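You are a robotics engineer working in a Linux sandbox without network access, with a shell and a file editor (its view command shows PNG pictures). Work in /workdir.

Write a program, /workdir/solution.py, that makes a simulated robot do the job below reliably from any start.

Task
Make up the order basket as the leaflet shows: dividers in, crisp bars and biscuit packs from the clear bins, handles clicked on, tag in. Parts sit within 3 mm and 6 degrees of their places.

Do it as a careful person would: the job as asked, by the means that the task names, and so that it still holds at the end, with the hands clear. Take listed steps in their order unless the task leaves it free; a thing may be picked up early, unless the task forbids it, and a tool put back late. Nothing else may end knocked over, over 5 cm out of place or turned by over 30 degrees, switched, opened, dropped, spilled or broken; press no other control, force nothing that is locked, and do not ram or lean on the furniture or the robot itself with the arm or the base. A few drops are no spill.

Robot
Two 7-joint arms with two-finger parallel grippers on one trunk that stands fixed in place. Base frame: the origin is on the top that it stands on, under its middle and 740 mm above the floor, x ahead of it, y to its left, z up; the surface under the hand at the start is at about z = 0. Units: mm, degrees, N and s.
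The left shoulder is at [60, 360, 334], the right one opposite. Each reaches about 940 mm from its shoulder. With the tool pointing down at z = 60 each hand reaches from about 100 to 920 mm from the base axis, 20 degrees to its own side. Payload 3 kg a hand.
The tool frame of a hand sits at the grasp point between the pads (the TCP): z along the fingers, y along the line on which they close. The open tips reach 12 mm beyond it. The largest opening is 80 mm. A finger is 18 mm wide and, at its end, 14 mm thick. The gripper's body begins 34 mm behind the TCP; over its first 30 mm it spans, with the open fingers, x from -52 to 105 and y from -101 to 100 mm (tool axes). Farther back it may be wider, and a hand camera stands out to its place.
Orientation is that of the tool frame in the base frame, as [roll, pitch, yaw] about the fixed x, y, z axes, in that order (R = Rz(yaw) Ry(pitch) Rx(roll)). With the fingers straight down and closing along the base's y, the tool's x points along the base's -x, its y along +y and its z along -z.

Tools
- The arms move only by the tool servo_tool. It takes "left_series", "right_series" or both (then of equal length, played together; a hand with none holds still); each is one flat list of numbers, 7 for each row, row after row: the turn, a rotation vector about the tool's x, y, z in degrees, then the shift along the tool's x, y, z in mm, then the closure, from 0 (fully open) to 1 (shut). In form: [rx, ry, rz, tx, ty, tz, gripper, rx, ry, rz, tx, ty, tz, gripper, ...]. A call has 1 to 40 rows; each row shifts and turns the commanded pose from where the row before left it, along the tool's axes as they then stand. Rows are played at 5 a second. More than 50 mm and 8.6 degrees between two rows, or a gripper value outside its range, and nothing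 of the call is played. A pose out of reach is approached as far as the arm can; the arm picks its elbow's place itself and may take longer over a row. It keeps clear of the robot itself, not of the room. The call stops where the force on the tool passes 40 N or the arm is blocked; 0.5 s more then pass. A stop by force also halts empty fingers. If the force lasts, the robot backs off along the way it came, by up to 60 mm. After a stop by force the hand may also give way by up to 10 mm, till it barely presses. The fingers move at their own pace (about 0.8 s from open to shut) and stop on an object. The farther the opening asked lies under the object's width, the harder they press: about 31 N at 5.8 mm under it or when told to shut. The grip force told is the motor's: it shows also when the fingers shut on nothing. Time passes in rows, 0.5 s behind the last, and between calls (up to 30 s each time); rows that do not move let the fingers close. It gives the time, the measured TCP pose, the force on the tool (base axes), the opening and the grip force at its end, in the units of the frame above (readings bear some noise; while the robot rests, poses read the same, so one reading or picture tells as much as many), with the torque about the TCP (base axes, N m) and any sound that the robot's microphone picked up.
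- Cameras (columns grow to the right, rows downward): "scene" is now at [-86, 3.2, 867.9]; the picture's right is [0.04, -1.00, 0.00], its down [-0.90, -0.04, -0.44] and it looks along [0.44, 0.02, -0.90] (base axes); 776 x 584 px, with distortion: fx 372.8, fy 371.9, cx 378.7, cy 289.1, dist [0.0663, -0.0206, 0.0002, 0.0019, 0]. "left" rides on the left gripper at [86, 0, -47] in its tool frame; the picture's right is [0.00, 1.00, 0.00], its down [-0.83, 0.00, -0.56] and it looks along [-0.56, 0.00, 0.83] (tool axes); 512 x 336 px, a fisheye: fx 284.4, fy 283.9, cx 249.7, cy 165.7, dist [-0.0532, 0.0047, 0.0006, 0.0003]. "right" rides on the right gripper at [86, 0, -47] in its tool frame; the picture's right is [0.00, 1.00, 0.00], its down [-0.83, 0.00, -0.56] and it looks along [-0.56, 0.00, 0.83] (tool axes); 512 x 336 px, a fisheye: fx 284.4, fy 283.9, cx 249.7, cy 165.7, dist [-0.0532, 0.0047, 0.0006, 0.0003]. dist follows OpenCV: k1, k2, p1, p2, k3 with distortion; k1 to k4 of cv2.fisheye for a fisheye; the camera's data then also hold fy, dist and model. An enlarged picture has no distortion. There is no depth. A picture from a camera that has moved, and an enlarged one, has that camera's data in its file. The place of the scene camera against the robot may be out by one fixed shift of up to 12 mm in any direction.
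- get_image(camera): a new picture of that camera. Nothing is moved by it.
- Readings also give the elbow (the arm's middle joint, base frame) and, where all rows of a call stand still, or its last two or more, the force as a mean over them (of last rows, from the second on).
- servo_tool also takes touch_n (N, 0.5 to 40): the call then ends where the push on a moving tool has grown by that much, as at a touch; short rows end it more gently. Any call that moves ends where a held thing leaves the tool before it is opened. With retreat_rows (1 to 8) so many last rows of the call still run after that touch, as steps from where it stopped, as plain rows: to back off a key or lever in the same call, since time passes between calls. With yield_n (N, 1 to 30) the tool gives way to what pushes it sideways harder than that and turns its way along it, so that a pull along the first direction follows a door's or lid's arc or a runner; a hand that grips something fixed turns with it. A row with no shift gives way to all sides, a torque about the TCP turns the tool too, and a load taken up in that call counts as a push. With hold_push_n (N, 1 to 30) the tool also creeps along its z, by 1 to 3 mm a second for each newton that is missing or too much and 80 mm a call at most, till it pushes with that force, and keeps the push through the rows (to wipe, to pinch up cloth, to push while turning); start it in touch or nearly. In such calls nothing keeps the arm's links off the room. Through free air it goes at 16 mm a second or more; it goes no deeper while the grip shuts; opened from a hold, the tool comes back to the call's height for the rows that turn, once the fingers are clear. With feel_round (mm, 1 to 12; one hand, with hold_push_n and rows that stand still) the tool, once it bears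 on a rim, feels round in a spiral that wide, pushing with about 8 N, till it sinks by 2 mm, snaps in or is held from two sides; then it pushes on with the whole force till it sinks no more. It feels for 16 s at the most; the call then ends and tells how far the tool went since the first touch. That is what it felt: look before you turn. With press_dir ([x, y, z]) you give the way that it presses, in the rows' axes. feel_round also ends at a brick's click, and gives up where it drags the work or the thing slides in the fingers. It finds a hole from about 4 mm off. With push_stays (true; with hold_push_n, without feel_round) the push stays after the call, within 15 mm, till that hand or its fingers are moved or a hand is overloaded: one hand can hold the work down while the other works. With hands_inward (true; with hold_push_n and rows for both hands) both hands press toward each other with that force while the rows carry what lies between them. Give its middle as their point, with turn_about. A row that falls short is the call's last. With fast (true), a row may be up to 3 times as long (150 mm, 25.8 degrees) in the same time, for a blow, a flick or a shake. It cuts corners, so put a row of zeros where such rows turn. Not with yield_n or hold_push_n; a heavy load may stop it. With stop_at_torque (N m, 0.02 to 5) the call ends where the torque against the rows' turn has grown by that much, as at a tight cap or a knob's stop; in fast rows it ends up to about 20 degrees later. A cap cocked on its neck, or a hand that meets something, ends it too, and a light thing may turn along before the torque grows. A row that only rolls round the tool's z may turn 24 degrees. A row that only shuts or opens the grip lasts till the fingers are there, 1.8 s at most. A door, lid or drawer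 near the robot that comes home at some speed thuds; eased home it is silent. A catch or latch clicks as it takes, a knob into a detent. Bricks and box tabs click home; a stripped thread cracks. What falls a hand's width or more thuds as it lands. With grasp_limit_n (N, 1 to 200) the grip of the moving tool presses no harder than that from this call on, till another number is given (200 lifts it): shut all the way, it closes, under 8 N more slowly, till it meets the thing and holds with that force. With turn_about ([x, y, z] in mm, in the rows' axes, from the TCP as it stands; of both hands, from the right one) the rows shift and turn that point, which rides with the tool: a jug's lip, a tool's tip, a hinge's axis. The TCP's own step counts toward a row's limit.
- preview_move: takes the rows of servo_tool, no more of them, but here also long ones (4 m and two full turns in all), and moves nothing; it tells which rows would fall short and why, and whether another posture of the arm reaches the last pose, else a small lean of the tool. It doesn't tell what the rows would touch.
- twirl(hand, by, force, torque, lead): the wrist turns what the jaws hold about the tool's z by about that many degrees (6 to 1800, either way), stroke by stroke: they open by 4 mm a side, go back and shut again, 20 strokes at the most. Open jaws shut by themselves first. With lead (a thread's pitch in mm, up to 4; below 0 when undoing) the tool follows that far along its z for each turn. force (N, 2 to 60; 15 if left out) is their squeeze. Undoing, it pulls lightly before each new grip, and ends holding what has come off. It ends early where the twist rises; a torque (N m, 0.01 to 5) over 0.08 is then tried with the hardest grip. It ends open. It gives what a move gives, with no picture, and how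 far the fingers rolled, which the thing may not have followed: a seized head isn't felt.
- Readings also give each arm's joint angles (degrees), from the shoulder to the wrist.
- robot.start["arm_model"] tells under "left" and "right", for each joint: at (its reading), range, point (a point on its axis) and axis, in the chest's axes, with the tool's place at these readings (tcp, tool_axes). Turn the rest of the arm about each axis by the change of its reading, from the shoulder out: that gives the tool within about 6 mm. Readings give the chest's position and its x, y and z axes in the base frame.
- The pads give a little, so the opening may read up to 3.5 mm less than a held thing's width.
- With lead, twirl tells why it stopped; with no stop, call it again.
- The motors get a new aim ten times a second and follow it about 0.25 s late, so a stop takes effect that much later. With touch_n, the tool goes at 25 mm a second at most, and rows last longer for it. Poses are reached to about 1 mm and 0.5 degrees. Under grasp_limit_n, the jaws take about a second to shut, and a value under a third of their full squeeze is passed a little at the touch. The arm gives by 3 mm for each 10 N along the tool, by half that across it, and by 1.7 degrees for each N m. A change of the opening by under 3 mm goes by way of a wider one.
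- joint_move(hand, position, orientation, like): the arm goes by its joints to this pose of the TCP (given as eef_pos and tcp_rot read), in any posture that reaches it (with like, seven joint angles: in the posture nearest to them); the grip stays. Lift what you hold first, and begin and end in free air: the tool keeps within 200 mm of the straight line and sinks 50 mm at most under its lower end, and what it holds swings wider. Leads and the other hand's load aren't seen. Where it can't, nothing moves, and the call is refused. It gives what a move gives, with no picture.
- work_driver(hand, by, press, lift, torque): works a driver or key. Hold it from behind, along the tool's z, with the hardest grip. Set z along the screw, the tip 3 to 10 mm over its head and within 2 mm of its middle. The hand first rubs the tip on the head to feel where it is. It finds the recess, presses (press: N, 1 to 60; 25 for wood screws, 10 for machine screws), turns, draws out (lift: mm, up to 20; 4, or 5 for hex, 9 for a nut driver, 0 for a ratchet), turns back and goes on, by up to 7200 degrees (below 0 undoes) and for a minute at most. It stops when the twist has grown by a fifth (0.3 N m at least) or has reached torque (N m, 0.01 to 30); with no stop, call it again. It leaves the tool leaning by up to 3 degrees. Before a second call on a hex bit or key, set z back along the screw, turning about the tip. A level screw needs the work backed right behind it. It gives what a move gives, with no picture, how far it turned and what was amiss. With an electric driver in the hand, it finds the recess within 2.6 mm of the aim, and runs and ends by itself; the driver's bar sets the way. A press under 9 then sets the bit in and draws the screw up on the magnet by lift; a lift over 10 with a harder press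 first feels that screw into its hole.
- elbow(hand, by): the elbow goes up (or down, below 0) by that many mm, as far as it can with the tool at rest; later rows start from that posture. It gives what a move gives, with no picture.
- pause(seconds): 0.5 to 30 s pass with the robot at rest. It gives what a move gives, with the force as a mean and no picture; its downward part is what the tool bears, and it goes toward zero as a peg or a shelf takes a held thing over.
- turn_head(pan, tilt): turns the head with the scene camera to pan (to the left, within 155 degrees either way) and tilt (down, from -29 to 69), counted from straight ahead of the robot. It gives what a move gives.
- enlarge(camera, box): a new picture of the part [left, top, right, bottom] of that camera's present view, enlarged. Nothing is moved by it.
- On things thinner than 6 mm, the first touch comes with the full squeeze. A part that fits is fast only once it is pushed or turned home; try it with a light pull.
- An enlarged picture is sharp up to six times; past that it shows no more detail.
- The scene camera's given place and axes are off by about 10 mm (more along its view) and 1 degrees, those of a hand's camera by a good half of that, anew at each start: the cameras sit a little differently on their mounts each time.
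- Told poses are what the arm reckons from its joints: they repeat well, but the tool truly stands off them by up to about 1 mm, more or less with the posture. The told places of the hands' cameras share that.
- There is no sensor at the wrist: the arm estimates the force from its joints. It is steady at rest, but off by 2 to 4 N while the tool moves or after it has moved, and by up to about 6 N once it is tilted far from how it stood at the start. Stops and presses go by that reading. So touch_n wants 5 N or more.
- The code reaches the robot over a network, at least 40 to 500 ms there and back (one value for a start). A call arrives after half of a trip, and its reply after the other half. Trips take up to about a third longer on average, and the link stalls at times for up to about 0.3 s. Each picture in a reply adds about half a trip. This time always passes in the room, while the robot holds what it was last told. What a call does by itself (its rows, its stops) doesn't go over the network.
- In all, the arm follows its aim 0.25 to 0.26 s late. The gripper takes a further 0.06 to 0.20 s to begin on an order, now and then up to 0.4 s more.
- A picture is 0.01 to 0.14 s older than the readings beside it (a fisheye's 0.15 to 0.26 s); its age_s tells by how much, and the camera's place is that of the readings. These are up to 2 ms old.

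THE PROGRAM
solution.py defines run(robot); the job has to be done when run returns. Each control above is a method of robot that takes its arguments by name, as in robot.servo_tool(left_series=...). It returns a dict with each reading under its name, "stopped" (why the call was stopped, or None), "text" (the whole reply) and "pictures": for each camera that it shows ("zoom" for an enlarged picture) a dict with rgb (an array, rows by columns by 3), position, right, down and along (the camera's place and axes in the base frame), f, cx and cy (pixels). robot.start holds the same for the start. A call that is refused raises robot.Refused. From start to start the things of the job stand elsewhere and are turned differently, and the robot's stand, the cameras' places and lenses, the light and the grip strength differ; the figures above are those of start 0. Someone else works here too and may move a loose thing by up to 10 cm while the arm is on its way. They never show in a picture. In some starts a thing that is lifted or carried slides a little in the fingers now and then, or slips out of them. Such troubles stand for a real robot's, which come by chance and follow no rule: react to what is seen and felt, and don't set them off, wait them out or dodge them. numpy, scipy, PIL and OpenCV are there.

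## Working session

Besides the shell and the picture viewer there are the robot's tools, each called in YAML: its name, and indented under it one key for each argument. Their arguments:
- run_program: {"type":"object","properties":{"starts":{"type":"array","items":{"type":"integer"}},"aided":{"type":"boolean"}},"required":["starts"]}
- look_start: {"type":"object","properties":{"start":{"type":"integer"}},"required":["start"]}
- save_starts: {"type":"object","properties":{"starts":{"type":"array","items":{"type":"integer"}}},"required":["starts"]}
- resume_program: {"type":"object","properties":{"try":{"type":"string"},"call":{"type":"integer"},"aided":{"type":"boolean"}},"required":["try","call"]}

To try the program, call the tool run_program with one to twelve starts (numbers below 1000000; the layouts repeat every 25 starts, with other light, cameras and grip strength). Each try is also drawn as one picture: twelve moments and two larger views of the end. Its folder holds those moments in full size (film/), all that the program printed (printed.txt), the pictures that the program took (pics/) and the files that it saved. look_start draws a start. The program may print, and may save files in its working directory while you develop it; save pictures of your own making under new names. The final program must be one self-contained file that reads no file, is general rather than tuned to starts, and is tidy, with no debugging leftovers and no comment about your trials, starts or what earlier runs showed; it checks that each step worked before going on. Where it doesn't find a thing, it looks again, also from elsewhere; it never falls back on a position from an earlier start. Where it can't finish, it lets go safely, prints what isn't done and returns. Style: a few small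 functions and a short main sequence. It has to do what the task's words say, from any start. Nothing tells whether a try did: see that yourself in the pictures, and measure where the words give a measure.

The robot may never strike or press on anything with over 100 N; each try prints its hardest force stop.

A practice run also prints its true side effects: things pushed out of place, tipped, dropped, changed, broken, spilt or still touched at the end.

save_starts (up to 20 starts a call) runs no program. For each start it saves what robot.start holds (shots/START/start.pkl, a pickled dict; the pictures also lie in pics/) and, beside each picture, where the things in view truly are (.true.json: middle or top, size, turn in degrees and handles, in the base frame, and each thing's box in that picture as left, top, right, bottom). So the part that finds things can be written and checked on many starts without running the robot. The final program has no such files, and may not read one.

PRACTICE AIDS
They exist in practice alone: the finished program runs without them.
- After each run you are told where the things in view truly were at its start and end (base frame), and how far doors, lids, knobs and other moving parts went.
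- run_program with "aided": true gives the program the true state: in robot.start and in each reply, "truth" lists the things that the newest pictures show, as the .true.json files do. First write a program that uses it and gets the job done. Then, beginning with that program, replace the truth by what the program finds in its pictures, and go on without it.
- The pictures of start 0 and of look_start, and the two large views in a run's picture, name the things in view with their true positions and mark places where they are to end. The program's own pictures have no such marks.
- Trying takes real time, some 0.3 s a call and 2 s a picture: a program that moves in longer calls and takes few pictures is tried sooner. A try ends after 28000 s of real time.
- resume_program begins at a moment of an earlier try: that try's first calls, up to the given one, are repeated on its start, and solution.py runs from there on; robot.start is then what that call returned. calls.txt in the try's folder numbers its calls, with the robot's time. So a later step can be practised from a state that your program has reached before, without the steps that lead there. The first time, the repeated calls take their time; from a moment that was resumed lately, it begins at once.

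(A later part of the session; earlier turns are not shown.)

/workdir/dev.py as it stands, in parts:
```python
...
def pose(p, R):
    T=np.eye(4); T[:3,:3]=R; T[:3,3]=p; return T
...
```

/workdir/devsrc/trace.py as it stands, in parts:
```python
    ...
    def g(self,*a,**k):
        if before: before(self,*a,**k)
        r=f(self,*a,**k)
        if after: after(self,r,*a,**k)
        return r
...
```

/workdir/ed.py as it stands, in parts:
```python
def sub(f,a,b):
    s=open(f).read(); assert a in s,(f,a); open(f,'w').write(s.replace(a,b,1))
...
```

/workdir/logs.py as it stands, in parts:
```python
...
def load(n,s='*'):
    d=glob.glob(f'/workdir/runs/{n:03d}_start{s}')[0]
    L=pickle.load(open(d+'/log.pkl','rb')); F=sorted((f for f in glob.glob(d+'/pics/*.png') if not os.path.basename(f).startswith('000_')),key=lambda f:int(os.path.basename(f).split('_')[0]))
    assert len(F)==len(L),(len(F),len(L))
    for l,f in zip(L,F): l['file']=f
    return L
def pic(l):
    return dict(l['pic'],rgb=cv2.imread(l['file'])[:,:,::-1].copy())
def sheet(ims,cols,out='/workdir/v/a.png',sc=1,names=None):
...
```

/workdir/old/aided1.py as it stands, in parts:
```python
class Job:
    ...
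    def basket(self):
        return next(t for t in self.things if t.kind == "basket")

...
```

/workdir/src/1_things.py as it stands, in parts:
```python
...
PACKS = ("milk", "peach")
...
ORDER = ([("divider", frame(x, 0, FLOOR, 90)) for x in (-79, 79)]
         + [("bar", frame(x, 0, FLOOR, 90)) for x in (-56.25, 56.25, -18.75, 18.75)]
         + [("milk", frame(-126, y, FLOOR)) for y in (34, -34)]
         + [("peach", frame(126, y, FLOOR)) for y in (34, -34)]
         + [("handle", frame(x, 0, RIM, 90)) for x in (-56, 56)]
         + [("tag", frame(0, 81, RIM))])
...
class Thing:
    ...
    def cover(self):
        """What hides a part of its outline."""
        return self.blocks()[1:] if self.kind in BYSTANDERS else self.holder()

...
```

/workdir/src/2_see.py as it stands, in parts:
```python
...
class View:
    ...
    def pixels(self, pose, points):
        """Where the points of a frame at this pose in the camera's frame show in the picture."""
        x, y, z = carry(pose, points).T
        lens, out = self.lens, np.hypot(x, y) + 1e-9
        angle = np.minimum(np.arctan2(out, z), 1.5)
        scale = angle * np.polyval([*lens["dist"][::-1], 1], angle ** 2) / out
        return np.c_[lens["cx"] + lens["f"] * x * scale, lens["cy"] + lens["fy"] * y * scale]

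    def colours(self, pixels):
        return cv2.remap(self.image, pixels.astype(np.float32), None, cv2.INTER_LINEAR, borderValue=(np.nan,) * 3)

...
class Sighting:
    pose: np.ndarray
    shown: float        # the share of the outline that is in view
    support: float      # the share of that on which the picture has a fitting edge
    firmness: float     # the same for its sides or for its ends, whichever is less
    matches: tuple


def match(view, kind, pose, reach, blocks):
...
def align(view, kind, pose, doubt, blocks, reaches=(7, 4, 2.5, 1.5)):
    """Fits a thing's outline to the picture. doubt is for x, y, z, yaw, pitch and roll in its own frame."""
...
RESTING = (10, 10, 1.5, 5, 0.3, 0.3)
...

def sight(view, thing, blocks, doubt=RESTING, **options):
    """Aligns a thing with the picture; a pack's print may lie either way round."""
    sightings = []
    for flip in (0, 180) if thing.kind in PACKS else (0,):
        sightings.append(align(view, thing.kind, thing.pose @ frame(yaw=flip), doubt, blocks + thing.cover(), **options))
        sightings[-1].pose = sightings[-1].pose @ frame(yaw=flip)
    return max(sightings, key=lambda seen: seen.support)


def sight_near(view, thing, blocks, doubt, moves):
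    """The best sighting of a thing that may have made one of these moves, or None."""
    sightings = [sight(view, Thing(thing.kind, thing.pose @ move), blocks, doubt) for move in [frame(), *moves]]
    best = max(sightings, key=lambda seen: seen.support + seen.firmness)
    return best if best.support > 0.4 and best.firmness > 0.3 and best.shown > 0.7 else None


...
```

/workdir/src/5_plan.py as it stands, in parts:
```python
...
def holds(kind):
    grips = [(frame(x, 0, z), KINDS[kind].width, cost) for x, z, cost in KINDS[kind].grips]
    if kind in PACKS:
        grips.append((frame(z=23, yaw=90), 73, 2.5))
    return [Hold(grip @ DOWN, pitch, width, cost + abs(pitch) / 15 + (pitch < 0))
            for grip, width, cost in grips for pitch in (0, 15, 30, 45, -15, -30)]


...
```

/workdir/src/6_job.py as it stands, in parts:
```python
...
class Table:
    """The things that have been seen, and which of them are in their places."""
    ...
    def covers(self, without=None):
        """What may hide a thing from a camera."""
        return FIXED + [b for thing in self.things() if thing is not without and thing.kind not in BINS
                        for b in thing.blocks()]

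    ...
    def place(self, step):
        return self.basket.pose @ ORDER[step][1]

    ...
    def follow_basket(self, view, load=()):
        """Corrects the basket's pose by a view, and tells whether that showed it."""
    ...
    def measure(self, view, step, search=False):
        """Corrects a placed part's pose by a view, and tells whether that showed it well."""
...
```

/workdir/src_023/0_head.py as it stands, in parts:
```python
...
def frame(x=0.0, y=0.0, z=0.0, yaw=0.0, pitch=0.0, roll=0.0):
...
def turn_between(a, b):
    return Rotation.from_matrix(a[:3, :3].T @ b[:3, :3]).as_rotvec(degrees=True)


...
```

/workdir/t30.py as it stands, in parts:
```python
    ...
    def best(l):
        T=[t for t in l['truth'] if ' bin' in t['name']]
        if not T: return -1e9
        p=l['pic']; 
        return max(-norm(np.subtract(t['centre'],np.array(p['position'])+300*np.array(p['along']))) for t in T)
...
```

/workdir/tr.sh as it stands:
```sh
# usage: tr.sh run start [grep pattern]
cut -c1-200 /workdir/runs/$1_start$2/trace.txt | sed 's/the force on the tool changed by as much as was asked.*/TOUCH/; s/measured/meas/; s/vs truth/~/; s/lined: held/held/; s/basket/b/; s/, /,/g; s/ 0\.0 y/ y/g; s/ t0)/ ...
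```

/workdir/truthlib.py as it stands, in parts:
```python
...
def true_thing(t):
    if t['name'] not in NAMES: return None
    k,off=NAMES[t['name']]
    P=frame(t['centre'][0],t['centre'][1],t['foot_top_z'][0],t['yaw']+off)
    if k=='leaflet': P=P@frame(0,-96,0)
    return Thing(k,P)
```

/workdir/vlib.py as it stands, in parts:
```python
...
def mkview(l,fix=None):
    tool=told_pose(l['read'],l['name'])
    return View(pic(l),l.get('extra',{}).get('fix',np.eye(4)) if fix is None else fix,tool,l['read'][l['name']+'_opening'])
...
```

```bash
cd /workdir && cat logs.py vlib.py | head -120; ls exp devsrc; ls runs/028_start321 runs/028_start321/pics | head -30
```

```text
import glob,pickle,cv2,numpy as np,os
def load(n,s='*'):
    d=glob.glob(f'/workdir/runs/{n:03d}_start{s}')[0]
    L=pickle.load(open(d+'/log.pkl','rb')); F=sorted((f for f in glob.glob(d+'/pics/*.png') if not os.path.basename(f).startswith('000_')),key=lambda f:int(os.path.basename(f).split('_')[0]))
    assert len(F)==len(L),(len(F),len(L))
    for l,f in zip(L,F): l['file']=f
    return L
def pic(l):
    return dict(l['pic'],rgb=cv2.imread(l['file'])[:,:,::-1].copy())
def sheet(ims,cols,out='/workdir/v/a.png',sc=1,names=None):
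    h=max(i.shape[0] for i in ims); w=max(i.shape[1] for i in ims); o=[]
    for k,i in enumerate(ims):
        c=np.zeros((h,w,3),np.uint8); c[:i.shape[0],:i.shape[1]]=i if i.ndim==3 else i[...,None]
        if sc!=1: c=cv2.resize(c,None,fx=sc,fy=sc,interpolation=cv2.INTER_CUBIC if sc>1 else cv2.INTER_AREA)
        if names: cv2.putText(c,str(names[k]),(4,14),0,0.45,(255,255,0),1)
        o.append(c)
    while len(o)%cols: o.append(o[0]*0)
    cv2.imwrite(out,np.vstack([np.hstack(o[k:k+cols]) for k in range(0,len(o),cols)])[:,:,::-1])
import pickle,sys,time,os
from logs import *
for f in ('src/0_head.py','src/1_things.py','src/2_see.py','src/3_arm.py','src/4_move.py','src/5_plan.py','src/6_job.py','truthlib.py'): exec(compile(open('/workdir/'+f).read(),f,'exec'))
np.set_printoptions(precision=2,suppress=True,linewidth=170)
def fingers(tool,opening):
    return [block(tool@frame(0,s*(opening/2+8),0),(11,9,13),1) for s in(-1,1)]+[block(tool@frame(0,s*(opening/2+20),-22),(11,14,16),1) for s in(-1,1)]+[block(tool@frame(0,0,-60),(21,105,26),1)]
def mkview(l,fix=None):
    tool=told_pose(l['read'],l['name'])
    return View(pic(l),l.get('extra',{}).get('fix',np.eye(4)) if fix is None else fix,tool,l['read'][l['name']+'_opening'])
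def draw(view,im,kind,pose,col=(0,255,0),sc=1,s=None):
    seen=inv(view.pose)@pose; P=contour(kind,inv(seen)[:3,3])[0]
    for p in view.pixels(seen,P): cv2.circle(im,tuple(np.round((p+.5)*sc*16-8).astype(int).tolist()),8,col,-1,cv2.LINE_AA,4)
    if s:
        for p in s.matches[2]: cv2.circle(im,tuple(np.round((p+.5)*sc*16-8).astype(int).tolist()),8,(255,0,255),-1,cv2.LINE_AA,4)
def err(a,b,sym=180):
    e=inv(b)@a; return np.r_[e[:3,3],(heading(e)+sym/2)%sym-sym/2]
def truths(l): return [t for t in map(true_thing,l['truth']) if t]
def shotlog(s,c):
    import json
    st=pickle.load(open(f'/workdir/shots/{s}/start.pkl','rb'))
    return dict(name=c,tag='start',read=st,pic={k:v for k,v in st['pictures'][c].items() if k!='rgb'},file=f'/workdir/shots/{s}/pics/000_{c}.png',truth=json.load(open(f'/workdir/shots/{s}/pics/000_{c}.true.json'))['things'])
def holder(kind,pose): return [block(pose@frame(z=2),(100,22,10))] if kind in KINDS and KINDS[kind].stands and pose[2,3]<20 else []
def zof(kind): return 8 if kind in KINDS and KINDS[kind].stands else 2 if kind in('bar',)+PACKS else 0
devsrc:
spy.py
trace.py

exp:
body.py
draws.py
probe.py
survey.py
runs/028_start321:
calls.txt
film
film.png
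log.pkl
pics
printed.txt
solution.py
trace.txt

runs/028_start321/pics:
000_left.json
000_left.png
000_right.json
000_right.png
000_scene.json
000_scene.png
006_left.json
006_left.png
008_left.json
008_left.png
013_left.json
013_left.png
022_right.json
022_right.png
025_right.json
025_right.png
030_right.json
030_right.png
033_right.json
```

```bash
cd /workdir && cat > t40.py <<'E'
from vlib import *
L=load(28,321); ims=[];names=[]
for l in L:
    if l['n'] in (270,312,329,362,333,366):
        v=mkview(l); ex=l['extra']; B=[p for k,p in ex['things'] if k=='basket'][0]
        c=v.pixels(inv(v.pose)@B,np.array([[-126,0,20.]]))[0].astype(int)
        im=pic(l)['rgb']; im=np.pad(im,((100,100),(100,100),(0,0)))
        cr=im[c[1]+100-75:c[1]+100+75,c[0]+100-75:c[0]+100+75]
        ims.append(cv2.resize(cr,None,fx=3,fy=3,interpolation=cv2.INTER_CUBIC)); names.append(l['n'])
sheet(ims,3,names=names)
E
rm -f v/a.png; OMP_NUM_THREADS=1 python3 t40.py
```

```text
(no output)
```

View /workdir/v/a.png

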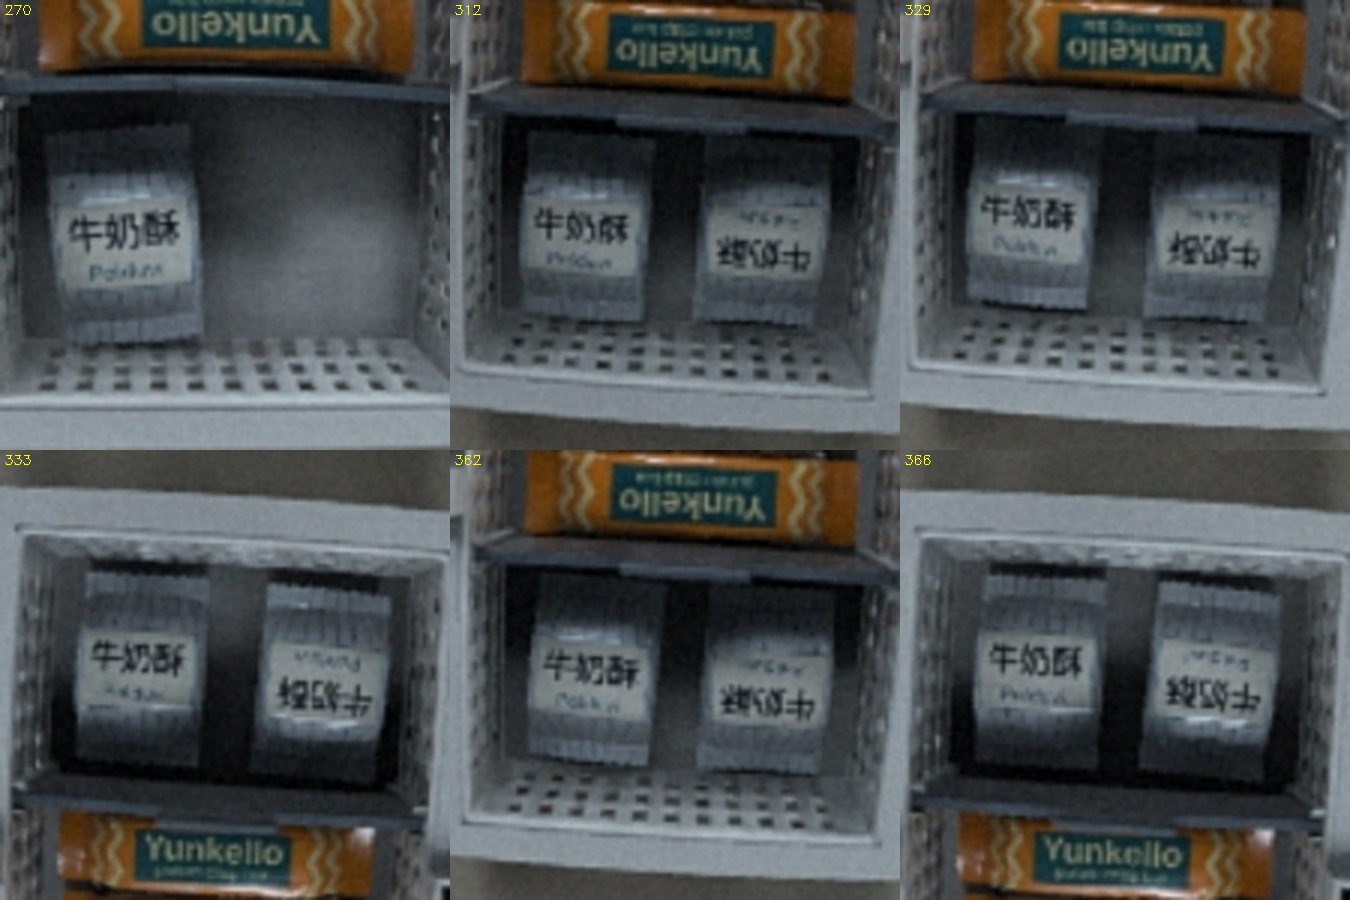

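```bash
cd /workdir && cat truthlib.py | head -50; cat > t41.py <<'E'
from vlib import *
import glob,re
D=[]
for d in sorted(glob.glob('runs/0*_start*')):
    n,s=map(int,re.findall(r'\d+',d))
    if not os.path.exists(d+'/log.pkl'): continue
    try: L=load(n,s)
    except Exception as e: print(d,'bad',e); continue
    c=0
    for l in L:
        ex=l.get('extra',{})
        if l['name'] in('left','right') and l.get('truth') and 'fix' in ex and not np.allclose(ex['fix'],np.eye(4)):
            l['run']=(n,s); D.append(l); c+=any(k>=6 and k<10 for k in ex['placed'])
    print(n,s,len(L),c,end=' | ')
pickle.dump(D,open('allviews.pkl','wb')); print(len(D))
E
OMP_NUM_THREADS=1 python3 t41.py
```

```text
NAMES={'small order basket':('basket',0),'basket divider':('divider',0),'pick-up tag':('tag',0),'crisp bar':('bar',90),'milk biscuit pack':('milk',90),'peach biscuit pack':('peach',90),'clip-on handle':('handle',90),'leaflet':('leaflet',0)}
def true_thing(t):
    if t['name'] not in NAMES: return None
    k,off=NAMES[t['name']]
    P=frame(t['centre'][0],t['centre'][1],t['foot_top_z'][0],t['yaw']+off)
    if k=='leaflet': P=P@frame(0,-96,0)
    return Thing(k,P)Traceback (most recent call last):
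  File "/workdir/t41.py", line 12, in <module>
    if l['name'] in('left','right') and l.get('truth') and 'fix' in ex and not np.allclose(ex['fix'],np.eye(4)):
       ~^^^^^^^^
KeyError: 'name'
```

```bash
cd /workdir && sed -i "s/if l\['name'\] in/if l.get('name') in/" t41.py && OMP_NUM_THREADS=1 python3 t41.py; python3 - <<'E'
import pickle
D=pickle.load(open('/workdir/allviews.pkl','rb'))
l=D[-30]; print(l['tag']); print([t for t in l['truth'] if 'pack' in t['name']][:2])
import collections; print(collections.Counter(l['tag'] for l in D).most_common(20))
E
```

```text
6 0 7 0 | runs/007_start0 bad (35, 34)
runs/008_start0 bad (31, 26)
9 0 0 0 | 10 0 14 0 | 11 7 64 0 | 12 7 68 0 | 13 13 13 0 | 13 16 13 0 | 13 20 18 0 | 13 9 18 0 | 15 7 28 0 | 15 9 28 0 | 16 2 31 0 | 16 3 25 0 | 16 7 45 0 | 16 9 42 0 | 17 2 48 0 | 17 3 25 0 | 17 7 38 0 | 17 9 67 5 | 18 9 18 0 | 19 103 92 33 | 19 106 45 0 | 20 100 33 15 | 20 107 15 0 | 21 106 16 0 | 21 107 66 25 | 21 109 70 27 | 21 113 44 7 | 22 13 0 0 | 22 38 0 0 | 23 108 81 36 | 23 110 44 0 | 23 115 181 0 | 23 116 81 32 | 23 131 83 35 | 23 138 80 40 | 26 218 12 0 | 27 201 16 0 | 27 204 16 0 | 27 205 16 0 | 27 211 12 0 | 27 212 16 0 | 27 214 16 0 | 27 217 12 0 | 27 219 12 0 | 27 220 16 0 | 27 221 12 0 | 27 222 16 0 | 27 223 12 0 | 28 302 84 33 | 28 305 80 31 | 28 306 81 32 | 28 310 81 36 | 28 314 81 37 | 28 315 73 31 | 28 319 77 37 | 28 321 94 52 | 1533
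look_at<view_of<comb
[{'name': 'milk biscuit pack', 'centre': [363.0, -359.0, 19.0], 'size': [47.0, 73.0, 30.0], 'yaw': 174.0, 'tilt': 0, 'foot_top_z': [4.0, 34.0]}, {'name': 'milk biscuit pack', 'centre': [297.0, -355.0, 19.0], 'size': [47.0, 73.0, 30.0], 'yaw': -3.0, 'tilt': 0, 'foot_top_z': [4.0, 34.0]}]
[('line_up<put<complete', 425), ('look_before_pick<pick<complete', 298), ('locate<settle<complete', 235), ('look_at<view_of<<genexpr>', 196), ('look_at<view_of<comb', 166), ('settle<complete<run', 160), ('pick<complete<run', 19), ('meas<run<run', 15), ('run<run<<module>', 14), ('look_before_pick<run<run', 2), ('look_before_pick<pick<run', 1), ('pick<run<run', 1), ('line_up<put<run', 1)]
```

```bash
cd /workdir && cat > packset.py <<'E'
from vlib import *
D=pickle.load(open('allviews.pkl','rb'))
def cases():
    for l in D:
        if not l['tag'].startswith(('locate','look_at<view_of<<gen','settle')): continue
        ex=l['extra']; st=[k for k in ex['placed'] if 6<=k<10]
        if not st or not l['truth']: continue
        T=Table(); th=[Thing(k,p.copy()) for k,p in ex['things']]
        T.basket=th[0]; T.placed={k:Thing(ORDER[k][0],p.copy()) for k,p in ex['placed'].items()}
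        steps=[k for k in st if ORDER[k][0]==ORDER[max(ex['placed'])][0]]
        if steps: yield l,T,steps
def truth_for(l,T,step):
    kind=ORDER[step][0]; P=[t for t in l['truth'] if t['name'].startswith(kind)]
    if not P: return None
    t=min(P,key=lambda t:norm(np.subtract(t['centre'][:2],T.place(step)[:2,3])))
    if norm(np.subtract(t['centre'][:2],T.place(step)[:2,3]))>40 or t['tilt']>3: return None
    return true_thing(t).pose
E
cat > t42.py <<'E'
from packset import *
acc={'milk':[],'peach':[]}
xs,ys=np.meshgrid(np.arange(-40,40.1,.5),np.arange(-28,28.1,.5),indexing='ij')
zs=np.interp(np.abs(xs),[0,14.5,35,50],[30,30,15,15])
P=np.c_[xs.ravel(),ys.ravel(),zs.ravel()]
for l,T,steps in cases():
    v=mkview(l)
    if not T.follow_basket(v): continue
    for k in steps:
        tp=truth_for(l,T,k)
        if tp is None: continue
        th=Thing(ORDER[k][0],tp)
        ss=[align(v,th.kind,tp@frame(yaw=f),(2,2,.5,2,.3,.3),T.covers(T.placed[k])) for f in (0,180)]
        f=int(ss[1].support>ss[0].support)
        s=ss[0] if False else ss[f]
        if ss[0].shown<.95: continue
        px=v.pixels(inv(v.pose)@s.pose,P).reshape(*xs.shape,2)
        acc[th.kind].append((f,v.colours(px),l['run'],ss[0].support,ss[1].support))
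pickle.dump(acc,open('rect.pkl','wb'))
ims=[]
for k,a in acc.items():
    print(k,len(a),np.mean([x[0] for x in a]),np.percentile([x[3] for x in a],[5,50,95]),np.percentile([x[4] for x in a],[5,50,95]))
    m=np.nanmean([x[1]-np.nanmean(x[1][52:108,16:96],axis=(0,1)) for x in a],0)
    for c,g in((2,180),(0,500),(1,800)): ims.append(np.clip(128+m[...,c]*g,0,255).astype(np.uint8))
sheet(ims,3,sc=3)
E
rm -f v/a.png; time OMP_NUM_THREADS=1 python3 t42.py
```

```text
milk 142 0.014084507042253521 [0.55 0.68 0.79] [0.47 0.6  0.72]
peach 119 0.008403361344537815 [0.6  0.72 0.84] [0.5  0.63 0.77]
real	0m12.199s
user	0m11.772s
sys	0m0.332s
```

View /workdir/v/a.png

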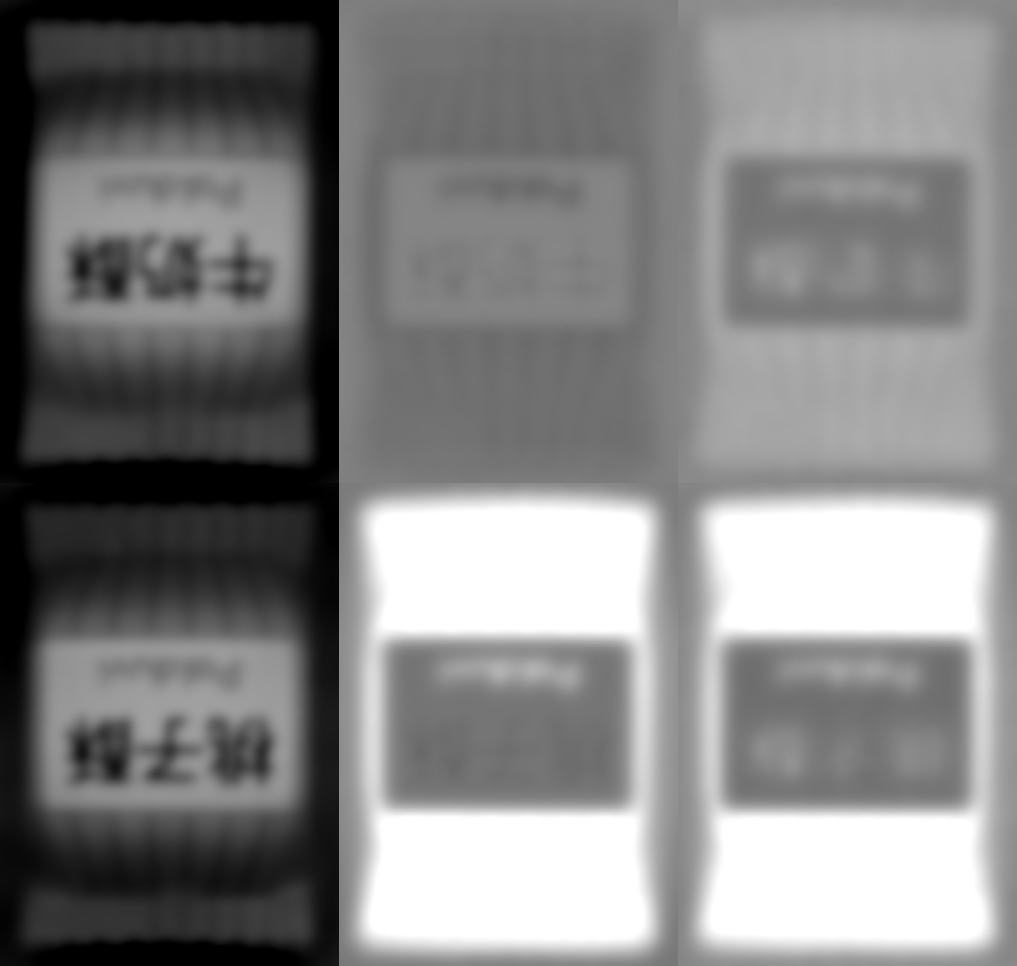

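```bash
cd /workdir && cat > t43.py <<'E'
from packset import *
import sys
R=[]
for l,T,steps in cases():
    v=mkview(l)
    if not T.follow_basket(v): continue
    B=[true_thing(t).pose for t in l['truth'] if 'order basket' in t['name']]
    if not B: continue
    b=B[0]
    if norm(turn_between(b,T.basket.pose))>90: b=b@frame(yaw=180)
    for k in steps:
        tp=truth_for(l,T,k)
        if tp is None or (l['tag'].startswith(('locate','settle')) and k!=max(steps)): continue
        true=err(tp,b@ORDER[k][1])
        for prior in (None,frame(),):
            T.placed[k].pose=l['extra']['placed'][k].copy() if prior is None else T.place(k)@frame(*np.random.default_rng(l['n']).normal(0,4,2))
            ok=T.measure(v,k)
            e=err(T.placed[k].pose,T.place(k))-true
            R.append((k<8,ok,*e[[0,1,3]]))
            if ok and (norm(e[:2])>3.5 or abs(e[3])>5.5): print(l['run'],l['n'],k,prior is None,'true',true[[0,1,3]],'err',e[[0,1,3]])
R=np.array(R,float)
for m in (1,0):
    r=R[R[:,0]==m]; g=r[(r[:,1]==1)&(np.hypot(r[:,2],r[:,3])<4)]
    print('milk' if m else 'peach',len(r),'ok',r[:,1].mean().round(3),'gross',int(r[:,1].sum()-len(g)),'mean',g[:,2:].mean(0),'sd',g[:,2:].std(0))
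E
time OMP_NUM_THREADS=1 python3 t43.py
```

```text
(28, 310) 344 8 False true [  6.63 -15.76   3.  ] err [-9.53  0.17  0.23]
(28, 310) 359 8 True true [ 0.24 -0.01  1.  ] err [-6.58 -0.08 -0.4 ]
(28, 310) 359 8 False true [ 0.24 -0.01  1.  ] err [-8.84  0.12 -0.53]
(28, 319) 262 7 False true [-4.56 -9.58  4.  ] err [10.09  0.62 -4.37]
(28, 321) 279 6 False true [ 8.96  1.92 -0.  ] err [-14.78  -1.81   0.33]
(28, 321) 312 7 False true [0.53 1.39 0.  ] err [-15.25  -0.39  -2.96]
(28, 321) 329 6 True true [ 1.92  2.56 -2.  ] err [-14.73   0.76   2.92]
(28, 321) 329 6 False true [ 1.92  2.56 -2.  ] err [-14.74   0.49   1.83]
(28, 321) 362 6 False true [ 1.08 -0.49 -3.  ] err [-14.95   0.68   3.94]
milk 280 ok 0.957 gross 6 mean [ 0.11 -0.24  0.32] sd [0.55 0.95 1.3 ]
peach 252 ok 0.984 gross 3 mean [0.27 0.08 0.23] sd [0.73 0.79 0.89]
real	1m20.142s
user	1m20.009s
sys	0m0.104s
```

```bash
cd /workdir && cp -r src src_028 && cat ed.py && python3 - <<'E'
from ed import *
sub(S,'''    firmness: float     # the same for its sides or for its ends, whichever is less
    matches: tuple
''','''    firmness: float     # the same for its sides or for its ends, whichever is less
    matches: tuple
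    label: float = 0.0  # how well a pack's label fits, up to 1
''')
sub(S,'''def sight(view, thing, blocks, doubt=RESTING, **options):
    """Aligns a thing with the picture; a pack's print may lie either way round."""
    sightings = []
    for flip in (0, 180) if thing.kind in PACKS else (0,):
        sightings.append(align(view, thing.kind, thing.pose @ frame(yaw=flip), doubt, blocks + thing.cover(), **options))
        sightings[-1].pose = sightings[-1].pose @ frame(yaw=flip)
    return max(sightings, key=lambda seen: seen.support)
''','''def label_fit(view, pose):
    """A pack's label is less blue than its wrapper, and dark where the lettering is: how well this holds."""
    x, y = np.mgrid[-27:28:1.5, -17:18:2].reshape(2, -1)
    top = np.c_[x, y, np.interp(np.abs(x), (14.5, 35), (30, 15))]
    _, blue, light = view.colours(view.pixels(inv(view.pose) @ pose, top)[None])[0].T
    shown, label, lettering = np.isfinite(light), np.abs(x) < 13.75, np.abs(x - 4.3) < 5.5
    if shown.mean() < 0.8:
        return 0.0
    return -(np.corrcoef(blue[shown], label[shown])[0, 1]
             + np.corrcoef(light[shown & label], lettering[shown & label])[0, 1]) / 2


def sight(view, thing, blocks, doubt=RESTING, **options):
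    """Aligns a thing with the picture; a pack's label may lie either way round."""
    sightings = []
    for flip in (0, 180) if thing.kind in PACKS else (0,):
        seen = align(view, thing.kind, thing.pose @ frame(yaw=flip), doubt, blocks + thing.cover(), **options)
        seen.label = label_fit(view, seen.pose) if thing.kind in PACKS else 0
        seen.pose = seen.pose @ frame(yaw=flip)
        sightings.append(seen)
    return max(sightings, key=lambda seen: seen.support + seen.label)
''')
sub(S,'''key=lambda seen: seen.support + seen.firmness)''','''key=lambda seen: seen.support + seen.firmness + 2 * seen.label)''')
E
cat > t44.py <<'E'
from packset import *
import vlib
R=[]
for l,T,steps in cases():
    v=mkview(l)
    if not T.follow_basket(v): continue
    for k in steps:
        tp=truth_for(l,T,k)
        if tp is None: continue
        s=align(v,ORDER[k][0],tp,(2,2,.5,2,.3,.3),T.covers(T.placed[k]))
        if s.shown<.7: continue
        R.append([k<8,label_fit(v,s.pose),max(label_fit(v,s.pose@frame(x,yaw=180)) for x in range(-16,17,2)),max(label_fit(v,s.pose@frame(x)) for x in (-5,5)),max(label_fit(v,s.pose@frame(0,x)) for x in (-8,8))])
R=np.array(R)
for m in (1,0):
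    r=R[R[:,0]==m][:,1:]; print(np.percentile(r,[0,2,10,50,90,98,100],axis=0).T); print('diff',np.percentile(r[:,0]-r[:,1],[0,2,10,50]))
E
time OMP_NUM_THREADS=1 python3 t44.py; OMP_NUM_THREADS=1 python3 t43.py
```

```text
def sub(f,a,b):
    s=open(f).read(); assert a in s,(f,a); open(f,'w').write(s.replace(a,b,1))
def cut(f,a,b,new):
    s=open(f).read(); i=s.index(a); j=s.index(b,i) if b else len(s); open(f,'w').write(s[:i]+new+s[j:])
H,T,S,A,M,P,J=['/workdir/src/'+x+'.py' for x in('0_head','1_things','2_see','3_arm','4_move','5_plan','6_job')]
[[ 0.19  0.47  0.73  0.78  0.81  0.83  0.84]
 [ 0.18  0.2   0.25  0.35  0.42  0.45  0.48]
 [-0.03  0.27  0.33  0.4   0.44  0.45  0.49]
 [ 0.17  0.41  0.53  0.6   0.67  0.7   0.73]]
diff [-0.23  0.19  0.34  0.42]
[[0.51 0.76 0.79 0.82 0.84 0.85 0.86]
 [0.06 0.24 0.26 0.3  0.35 0.39 0.4 ]
 [0.29 0.31 0.33 0.37 0.41 0.45 0.47]
 [0.34 0.59 0.62 0.65 0.69 0.72 0.72]]
diff [0.4  0.43 0.47 0.52]
(28, 310) 359 8 False true [ 0.24 -0.01  1.  ] err [-3.52  0.02 -0.12]
milk 280 ok 0.946 gross 0 mean [ 0.09 -0.26  0.23] sd [0.53 0.93 1.23]
peach 252 ok 0.976 gross 0 mean [0.23 0.09 0.28] sd [0.78 0.78 0.87]
real	0m10.824s
user	0m10.734s
sys	0m0.085s
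```

```bash
cd /workdir && python3 - <<'E'
from ed import *
sub(S,"    label: float = 0.0  # how well a pack's label fits, up to 1","    label: float = 1.0  # for a pack, how well its label fits")
sub(S,"if thing.kind in PACKS else 0\n        seen.pose","if thing.kind in PACKS else 1\n        seen.pose")
sub(S,"best.firmness > 0.3 and best.shown > 0.7 else","best.firmness > 0.3 and best.label > 0.6 and best.shown > 0.7 else")
E
sh tr.sh 028 314 | awk '/PICK milk/{f=1} f' | grep -v "meas\|inspected" | head -40;  OMP_NUM_THREADS=1 python3 t43.py
```

```text
[221 t=519] PICK milk [347.3,-479.9] right cost 7.5 [0.0,30.0] 15 47 (0,0,0)
[227 t=539]   bin [313.8,-516.4] -94.9 [([315.0,-517.0],-95.0)]
[227 t=539]   seen (-0.6 -0.2 -2.0 y1.6)
[233 t=552]   picked 47.2
[236 t=557]   held 1.00/0.67/0.56 (-4.6 -0.7 0.2 y0.1) slid [-3.2,-0.1,-4.8] pitch -3.1 b 0.34/0.74/0.51 (-0.7 0.3 y-0.1) fall 44 tilt 0 cam 0/0
[250 t=587]   drawn r [-120.0,28.0] yaw 0 lean 0 dz 0.1
[251 t=587] PICK milk [529.9,-426.7] right cost 6.0 [0.0,30.0] 0 47 (0,15,0)
[255 t=596]   seen (1.4 0.1 2.0 y-0.3)
Step 8: the fingers missed the milk
[261 t=610] PICK milk [530.1,-428.4] right cost 7.1 [0.0,30.0] 0 47 (180,15,0)
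[265 t=622]   seen (-1.5 0.8 2.0 y0.5)
Step 8: the fingers missed the milk
[271 t=635] ROOM milk [530.9,-424.5] right
[283 t=668]   drawn r [232.0,212.0] yaw 135 lean 0 dz -1.8
[283 t=668]   room [505.6,-406.1]
[283 t=668] PICK milk [505.6,-406.1] right cost 6.6 [0.0,34.0] 0 47 (0,0,0)
[288 t=681]   seen (2.1 0.1 2.0 y0.9)
[294 t=693]   picked 46.9
[297 t=698]   held 0.95/0.50/0.42 (1.6 -0.6 7.0 y0.0 t2) slid [0.0,0.0,0.2] pitch -0.0 b 0.39/0.66/0.55 (-0.4 0.6 y0.1) fall 44 tilt 0 cam 0/0
[311 t=728]   drawn r [-129.0,-34.0] yaw 3 lean 0 dz 0.1
[318 t=740] PICK peach [357.5,-563.0] right cost 8.6 [0.0,34.0] 30 47 (180,0,0)
[322 t=753]   bin [314.6,-517.5] -94.8 [([315.0,-517.0],-95.0)]
[322 t=753]   seen (1.2 0.5 -2.0 y0.4)
[328 t=766]   picked 47.2
[332 t=774]   held 0.93/0.92/0.88 (-1.9 -0.6 0.9 y0.0 t2) slid [2.5,0.1,-2.4] pitch -0.5 b 0.36/0.87/0.79 (0.0 1.1 y0.1) fall 42 tilt 0 cam 180/0
[351 t=825]   drawn l [136.0,39.0] yaw 173 lean 0 dz 0.6
[352 t=825] ROOM peach [176.1,-480.2] right
[359 t=862]   bin [317.3,-517.5] -94.6 [([315.0,-517.0],-95.0)]
[363 t=884]   low hover 123.6 [-103.0,4.0,71.0,160.0,161.0,-29.0,-195.0]
[368 t=895]   drawn r [298.0,-142.0] yaw -91 lean 10 dz -1.9
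[368 t=895]   room [172.3,-506.8]
[368 t=895] PICK peach [172.3,-506.8] right cost 17.1 [0.0,34.0] 45 47 (0,30,0)
[376 t=921]   bin [316.5,-516.0] -94.7 [([315.0,-517.0],-95.0)]
[376 t=921]   seen (-1.2 1.2 2.0 y0.3)
[382 t=935]   picked 46.9
[384 t=938]   held 0.85/0.56/0.47 (-18.7 0.4 2.0 y0.5 t2) slid [0.0,0.0,0.0] pitch -0.0 b 0.46/0.77/0.76 (-0.4 1.3 y-0.8) fall 44 tilt 0 cam 0/0
[398 t=983]   low hover 177.5 [26.0,57.0,60.0,87.0,-50.0,57.0,-194.0]
[403 t=993]   drawn l [147.0,-34.0] yaw -20 lean 10 dz 1.3
[407 t=1003]   low hover 177.7 [26.0,55.0,59.0,89.0,-48.0,56.0,-194.0]
[412 t=1013]   drawn l [140.0,-39.0] yaw -20 lean 10 dz 0.9
milk 280 ok 0.9 gross 0 mean [ 0.07 -0.27  0.27] sd [0.53 0.92 1.21]
peach 252 ok 0.968 gross 0 mean [0.26 0.09 0.28] sd [0.71 0.79 0.86]
```

```bash
cd /workdir && sh tr.sh 028 319 | awk '/PICK tag/{f=1} f' | head -40; echo; sh tr.sh 028 310 | awk '/PICK tag/{f=1} f' | head -30
```

```text
[372 t=818] PICK tag [502.9,-512.0] right cost 0.5 [6.0,47.0] 0 4 (180,0,0)
[377 t=828]   seen (0.8 0.6 y-0.7)
[383 t=839]   picked 3.6
[385 t=840]   held 0.79/0.78/0.51 (1.9 -0.2 y-0.3) slid [0.0,-0.0,-0.2] pitch -0.0 b 0.52/0.86/0.86 (-0.6 1.6 y-0.2) fall 0 tilt 0 cam 0/-1
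[387 t=843]   held 0.58/0.49/0.36 (1.5 0.6 1.0 y-0.2) slid [0.0,-0.0,-0.2] pitch -0.0 b 0.15/0.84/0.59 (-0.6 1.6 y-0.2) fall 0 tilt 0 cam 0/-1
[389 t=847]   lowered False (0,0) [-0.3,-1.0,9.5] [2.7,1.9,-0.6]
[391 t=849]   held 0.61/0.39/0.23 (2.5 -0.4 -0.0 y-0.2) slid [0.0,-0.0,-0.2] pitch -0.0 b 0.15/0.81/0.60 (-0.6 1.6 y-0.2) fall 0 tilt 0 cam 0/-1
[393 t=853]   lowered False (0,0) [-0.5,0.5,10.1] [1.7,1.2,-0.5]
[395 t=855]   held 0.68/0.46/0.33 (1.5 -0.4 -0.0 y-0.2) slid [0.0,-0.0,-0.2] pitch -0.0 b 0.14/0.87/0.62 (0.4 0.6 y-0.2) fall 0 tilt 0 cam 0/-1
[397 t=859]   lowered False (2.2,0) [0.9,3.1,12.0] [2.8,1.3,-0.3]
[399 t=860]   held 0.58/0.49/0.35 (0.5 0.6 -0.0 y-0.2) slid [0.0,-0.0,-0.2] pitch -0.0 b 0.15/0.78/0.47 (0.4 0.6 y-0.2) fall 0 tilt 0 cam 0/-1
[401 t=864]   lowered False (-2.2,0) [-0.3,-1.9,8.1] [3.0,1.3,-1.6]
[403 t=866]   held 0.61/0.42/0.26 (0.5 0.6 -1.0 y-0.2) slid [0.0,-0.0,-0.2] pitch -0.0 b 0.16/0.82/0.59 (-0.6 0.6 y-0.2) fall 0 tilt 0 cam 0/-1
[405 t=871]   lowered False (0,2) [1.5,-1.3,8.5] [1.2,1.4,-1.4]
[407 t=872]   held 0.58/0.43/0.29 (2.5 -0.4 -0.0 y-0.2) slid [0.0,-0.0,-0.2] pitch -0.0 b 0.16/0.82/0.65 (-0.5 -1.4 y-0.2) fall 0 tilt 0 cam 0/-1
[409 t=876]   lowered False (0,-2) [-1.4,0.8,12.1] [1.9,0.7,0.7]
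[411 t=878]   held 0.61/0.43/0.30 (1.5 0.6 -0.0 y-0.2) slid [0.0,-0.0,-0.2] pitch -0.0 b 0.15/0.83/0.57 (-0.5 -1.4 y-0.2) fall 0 tilt 0 cam 0/-1
[413 t=882]   lowered False (4.2,0) [-0.9,4.6,12.0] [1.4,1.1,0.3]
[415 t=883]   held 0.78/0.51/0.38 (0.5 -0.4 1.0 y-0.2) slid [0.0,-0.0,-0.2] pitch -0.0 b 0.17/0.74/0.56 (-0.5 -1.4 y-0.2) fall 0 tilt 0 cam 0/-1
[417 t=887]   lowered False (-4.2,0) [0.9,-4.6,12.1] [2.0,1.5,0.5]
Step 13: the tag does not go in
[421 t=893]   held 0.63/0.91/0.76 (1.5 0.6 y-0.2) slid [0.0,-0.0,-0.2] pitch -0.0 b 0.56/0.87/0.85 (-1.3 0.0 y-0.1) fall 0 tilt 0 cam 0/-1
[423 t=895]   held 0.78/0.48/0.28 (0.6 0.0 -0.0 y-0.1) slid [0.0,-0.0,-0.2] pitch -0.0 b 0.15/0.77/0.47 (-1.3 0.0 y-0.1) fall 0 tilt 0 cam 0/-1
[425 t=901]   lowered True (0,0) [0.1,-0.2,0.2] [1.9,1.5,0.6]
[429 t=905]   meas tag True 0.85/0.93/0.74 [-0.0,0.0,0.0] yaw -0.0 ~ (-1.3 1.1 y-0.2) b 0.53/0.82/0.73 (-1.4 1.1 y-0.2)
The b is made up.
[431 t=911] end; cpu 120.5

[455 t=914] PICK tag [505.6,117.9] left cost 0.3 [6.0,47.0] 0 4 (180,0,0)
[461 t=924]   seen (1.7 0.6 y0.2)
   [467 servo_tool t=932] {'stopped': 'stopped in row 3 (left hand): the held thing left the tool'}
Step 13: the arm was stopped: stopped in row 3 (left hand): the held thing left the tool; the commanded pose is now the meas one
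[468 t=934] PICK tag [509.5,113.3] right cost 1.3 [6.0,47.0] 0 4 (0,0,0)
[476 t=948]   seen (-0.4 1.4 y1.0)
[482 t=958]   picked 3.4
[485 t=961]   held 0.61/0.97/0.91 (-0.8 -0.1 1.0 y0.4) slid [0.0,0.0,0.6] pitch -0.0 b 0.52/0.79/0.47 (0.5 -0.3 y1.0) fall 0 tilt 0 cam 0/-1
[487 t=963]   held 0.59/0.59/0.48 (-0.2 0.2 1.0 y-0.0) slid [0.0,0.0,0.6] pitch -0.0 b 0.20/0.82/0.59 (0.5 -0.3 y1.0) fall 0 tilt 0 cam 0/-1
[489 t=968]   lowered True (0,0) [0.1,0.7,0.3] [-1.8,2.0,-1.1]
[496 t=977]   meas tag True 0.58/0.89/0.73 [0.0,0.0,0.0] yaw 0.0 ~ (-0.5 -0.8 y0.1) b 0.68/0.72/0.69 (0.5 -0.3 y1.1)
The b is made up.
[500 t=987] end; cpu 184.0
```

```bash
cd /workdir && for d in runs/02[1-8]_start*; do [ -f $d/trace.txt ] && awk -v d=$d '/PICK/{k=$4} /lowered/{n[k]++; if($4=="False") f[k]++} END{if(length(n)) {printf "%s ",d; for(k in n) printf "%s %d/%d  ",k,f[k],n[k]; print ""}}' $d/trace.txt; done; grep -h "lowered False" runs/02[1-8]_start*/trace.txt | cut -c1-90 | head -40
```

```text
runs/021_start107 tag 1/2  divider 0/2  handle 0/2  
runs/021_start109 tag 0/1  divider 0/2  handle 0/2  
runs/021_start113 divider 0/2  
runs/023_start108 tag 3/4  divider 0/2  handle 1/3  
runs/023_start110 divider 0/2  
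runs/023_start115 divider 0/2  
runs/023_start116 tag 0/1  divider 0/2  handle 0/2  
runs/023_start131 tag 0/1  divider 0/2  handle 1/3  
runs/023_start138 tag 7/8  divider 0/2  handle 0/2  
runs/028_start302 tag 0/1  divider 0/2  handle 2/4  
runs/028_start305 tag 0/1  divider 0/2  handle 0/2  
runs/028_start306 tag 0/1  divider 0/2  handle 0/2  
runs/028_start310 tag 0/1  divider 0/2  handle 0/2  
runs/028_start314 tag 0/1  divider 0/2  handle 0/2  
runs/028_start315 tag 0/1  divider 0/2  handle 0/2  
runs/028_start319 tag 8/9  divider 0/2  handle 0/2  
runs/028_start321 tag 0/1  divider 0/2  handle 0/2  
[419 t=834]   lowered False (0, 0) [0.2, 0.1, 9.1] [-0.5, -1.1, 0.4]
[445 t=904]   lowered False (0, 0) [0.1, 0.1, 8.1] [-2.2, -0.2, 1.2]
[473 t=942]   lowered False (0, 0) [0.4, 0.2, 14.6] [-2.4, -0.1, 0.1]
[477 t=946]   lowered False (0, 0) [-0.3, 0.2, 14.8] [-1.1, 0.4, 0.1]
[481 t=950]   lowered False (2.2, 0) [0.3, -2.1, 14.8] [-2.6, 0.1, 0.1]
[476 t=1024]   lowered False (0, 0) [-0.2, 0.1, 8.6] [0.6, 0.2, -0.1]
[474 t=881]   lowered False (0, 0) [-0.8, -0.3, 11.8] [0.8, -0.4, 2.2]
[478 t=885]   lowered False (0, 0) [1.3, 0.2, 11.9] [0.6, -0.9, 1.4]
[482 t=889]   lowered False (2.2, 0) [-1.4, -2.0, 12.0] [-0.1, -0.5, 0.1]
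[486 t=894]   lowered False (-2.2, 0) [1.3, 2.3, 8.7] [-0.2, -0.4, 0.3]
[490 t=898]   lowered False (0, 2) [1.9, -1.0, 11.9] [1.2, -0.8, 1.5]
[494 t=902]   lowered False (0, -2) [-1.7, 1.1, 11.6] [-0.8, 0.2, 4.3]
[498 t=906]   lowered False (4.2, 0) [-1.5, -4.2, 12.0] [-0.3, -1.2, 0.3]
[431 t=884]   lowered False (0, 0) [0.3, -0.3, 9.8] [-0.8, 0.7, 1.0]
[435 t=888]   lowered False (0, 0) [-0.0, -0.2, 9.7] [0.5, -1.1, 0.0]
[389 t=847]   lowered False (0, 0) [-0.3, -1.0, 9.5] [2.7, 1.9, -0.6]
[393 t=853]   lowered False (0, 0) [-0.5, 0.5, 10.1] [1.7, 1.2, -0.5]
[397 t=859]   lowered False (2.2, 0) [0.9, 3.1, 12.0] [2.8, 1.3, -0.3]
[401 t=864]   lowered False (-2.2, 0) [-0.3, -1.9, 8.1] [3.0, 1.3, -1.6]
[405 t=871]   lowered False (0, 2) [1.5, -1.3, 8.5] [1.2, 1.4, -1.4]
[409 t=876]   lowered False (0, -2) [-1.4, 0.8, 12.1] [1.9, 0.7, 0.7]
[413 t=882]   lowered False (4.2, 0) [-0.9, 4.6, 12.0] [1.4, 1.1, 0.3]
[417 t=887]   lowered False (-4.2, 0) [0.9, -4.6, 12.1] [2.0, 1.5, 0.5]
```

```bash
cd /workdir && cat > t45.py <<'E'
from packset import *
ims=[];names=[]
for l,T,steps in cases():
    v=mkview(l)
    if not T.follow_basket(v): continue
    for k in steps:
        tp=truth_for(l,T,k)
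        if tp is None: continue
        s=align(v,ORDER[k][0],tp,(2,2,.5,2,.3,.3),T.covers(T.placed[k]))
        f=label_fit(v,s.pose)
        if s.shown>.7 and f<0.68:
            c=v.pixels(inv(v.pose)@tp,np.array([[0,0,25.]]))[0].astype(int)
            im=np.pad(pic(l)['rgb'],((100,100),(100,100),(0,0)))
            ims.append(cv2.resize(im[c[1]+50:c[1]+150,c[0]+50:c[0]+150],None,fx=2,fy=2,interpolation=cv2.INTER_CUBIC)); names.append('%d %d %.2f %.2f'%(l['run'][1],l['n'],f,s.support))
sheet(ims,6,names=names)
E
rm -f v/a.png; OMP_NUM_THREADS=1 python3 t45.py
```

```text
(no output)
```

View /workdir/v/a.png

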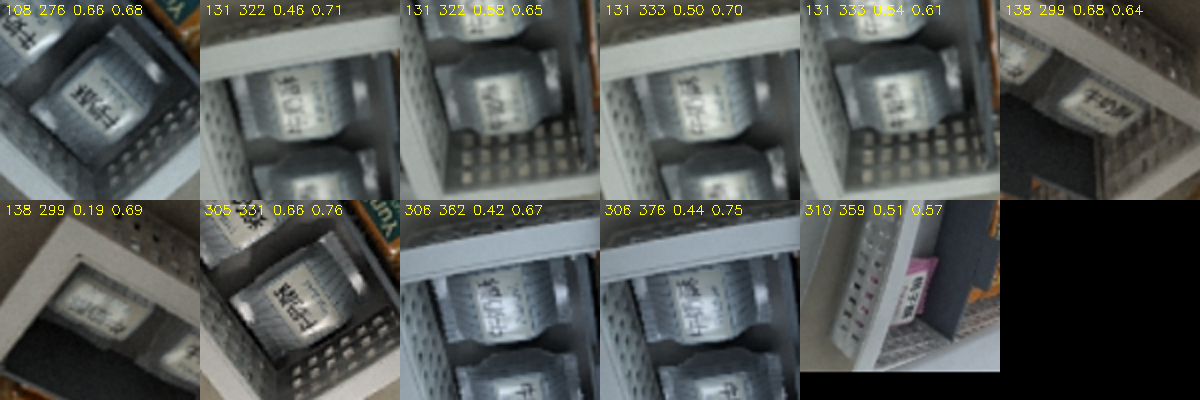

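```bash
cd /workdir && python3 - <<'E'
from ed import *
sub(S,"best.label > 0.6","best.label > 0.45")
E
sed -n 384,392p runs/028_start319/calls.txt | cut -c1-200; cat exp/probe.py | head -30; ls runs/*/push.txt; for f in runs/*/push.txt; do cat $f | head -20; done | cut -c1-400 | head -30
```

```text
384 840.4 s joint_move
385 840.7 s get_image
386 842.6 s servo_tool
387 843.0 s get_image
388 844.7 s servo_tool
389 847.0 s servo_tool
390 848.6 s servo_tool
391 849.0 s get_image
392 850.7 s servo_tool

def run(robot):
    job=Job(robot); job.get_ready(); T=job.table
    for kind in ('bar','peach'):
        things=[t for t in T.loose if t.kind==kind and t.pose[0,3]<200]
        plan=plan_carry(job.arm_costs(),things,T.basket.pose@frame(z=100),T.obstacles)
        arm,(thing,hold,flip,*_)=plan.arm,plan.grasp
        say('plan',hold.grip[:3,3],hold.pitch,plan.grasp[2:])
        arm.grip(plan.way.opening); job.hover(arm,plan.way,thing); job.look_before_pick(arm,thing)
        P=upright(thing.pose,0)@frame(yaw=flip)
        arm.go(P@frame(z=60)@DOWN)
        def probe(x,tip,yaw=0,op=plan.way.opening):
            arm.grip(op); ok=arm.move(P@frame(x,0,tip+12,yaw)@DOWN,speed=40,touch_n=7); arm.grip(0,grasp_limit_n=12); o=arm.opening; arm.grip(op); return '%.1f%s'%(o,'' if ok else '!')
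        H=28 if kind=='bar' else 30
        say(kind,'heights',[(t,probe(0,t)) for t in (8,14,18,20,22,24,25,26,27,28,29,30,31) if t<=H+1])
        for tip in (22,18,8):
            say(kind,'tip',tip,[(x,probe(x,tip)) for x in ((40,46,50,53,56,59,62,65,68) if kind=='bar' else (20,24,28,31,34,37,40,43))])
        if kind!='bar':
            arm.go(P@frame(z=60)@DOWN); arm.grip(80); arm.go(P@frame(z=60,yaw=90)@DOWN)
            say('ends',[(t,probe(0,t,90,80)) for t in (27,24,21,18,15,12,8,4)])
        arm.go(raised(arm.aim,200)); arm.look()ls: cannot access 'runs/*/push.txt': No such file or directory
cat: 'runs/*/push.txt': No such file or directory
```

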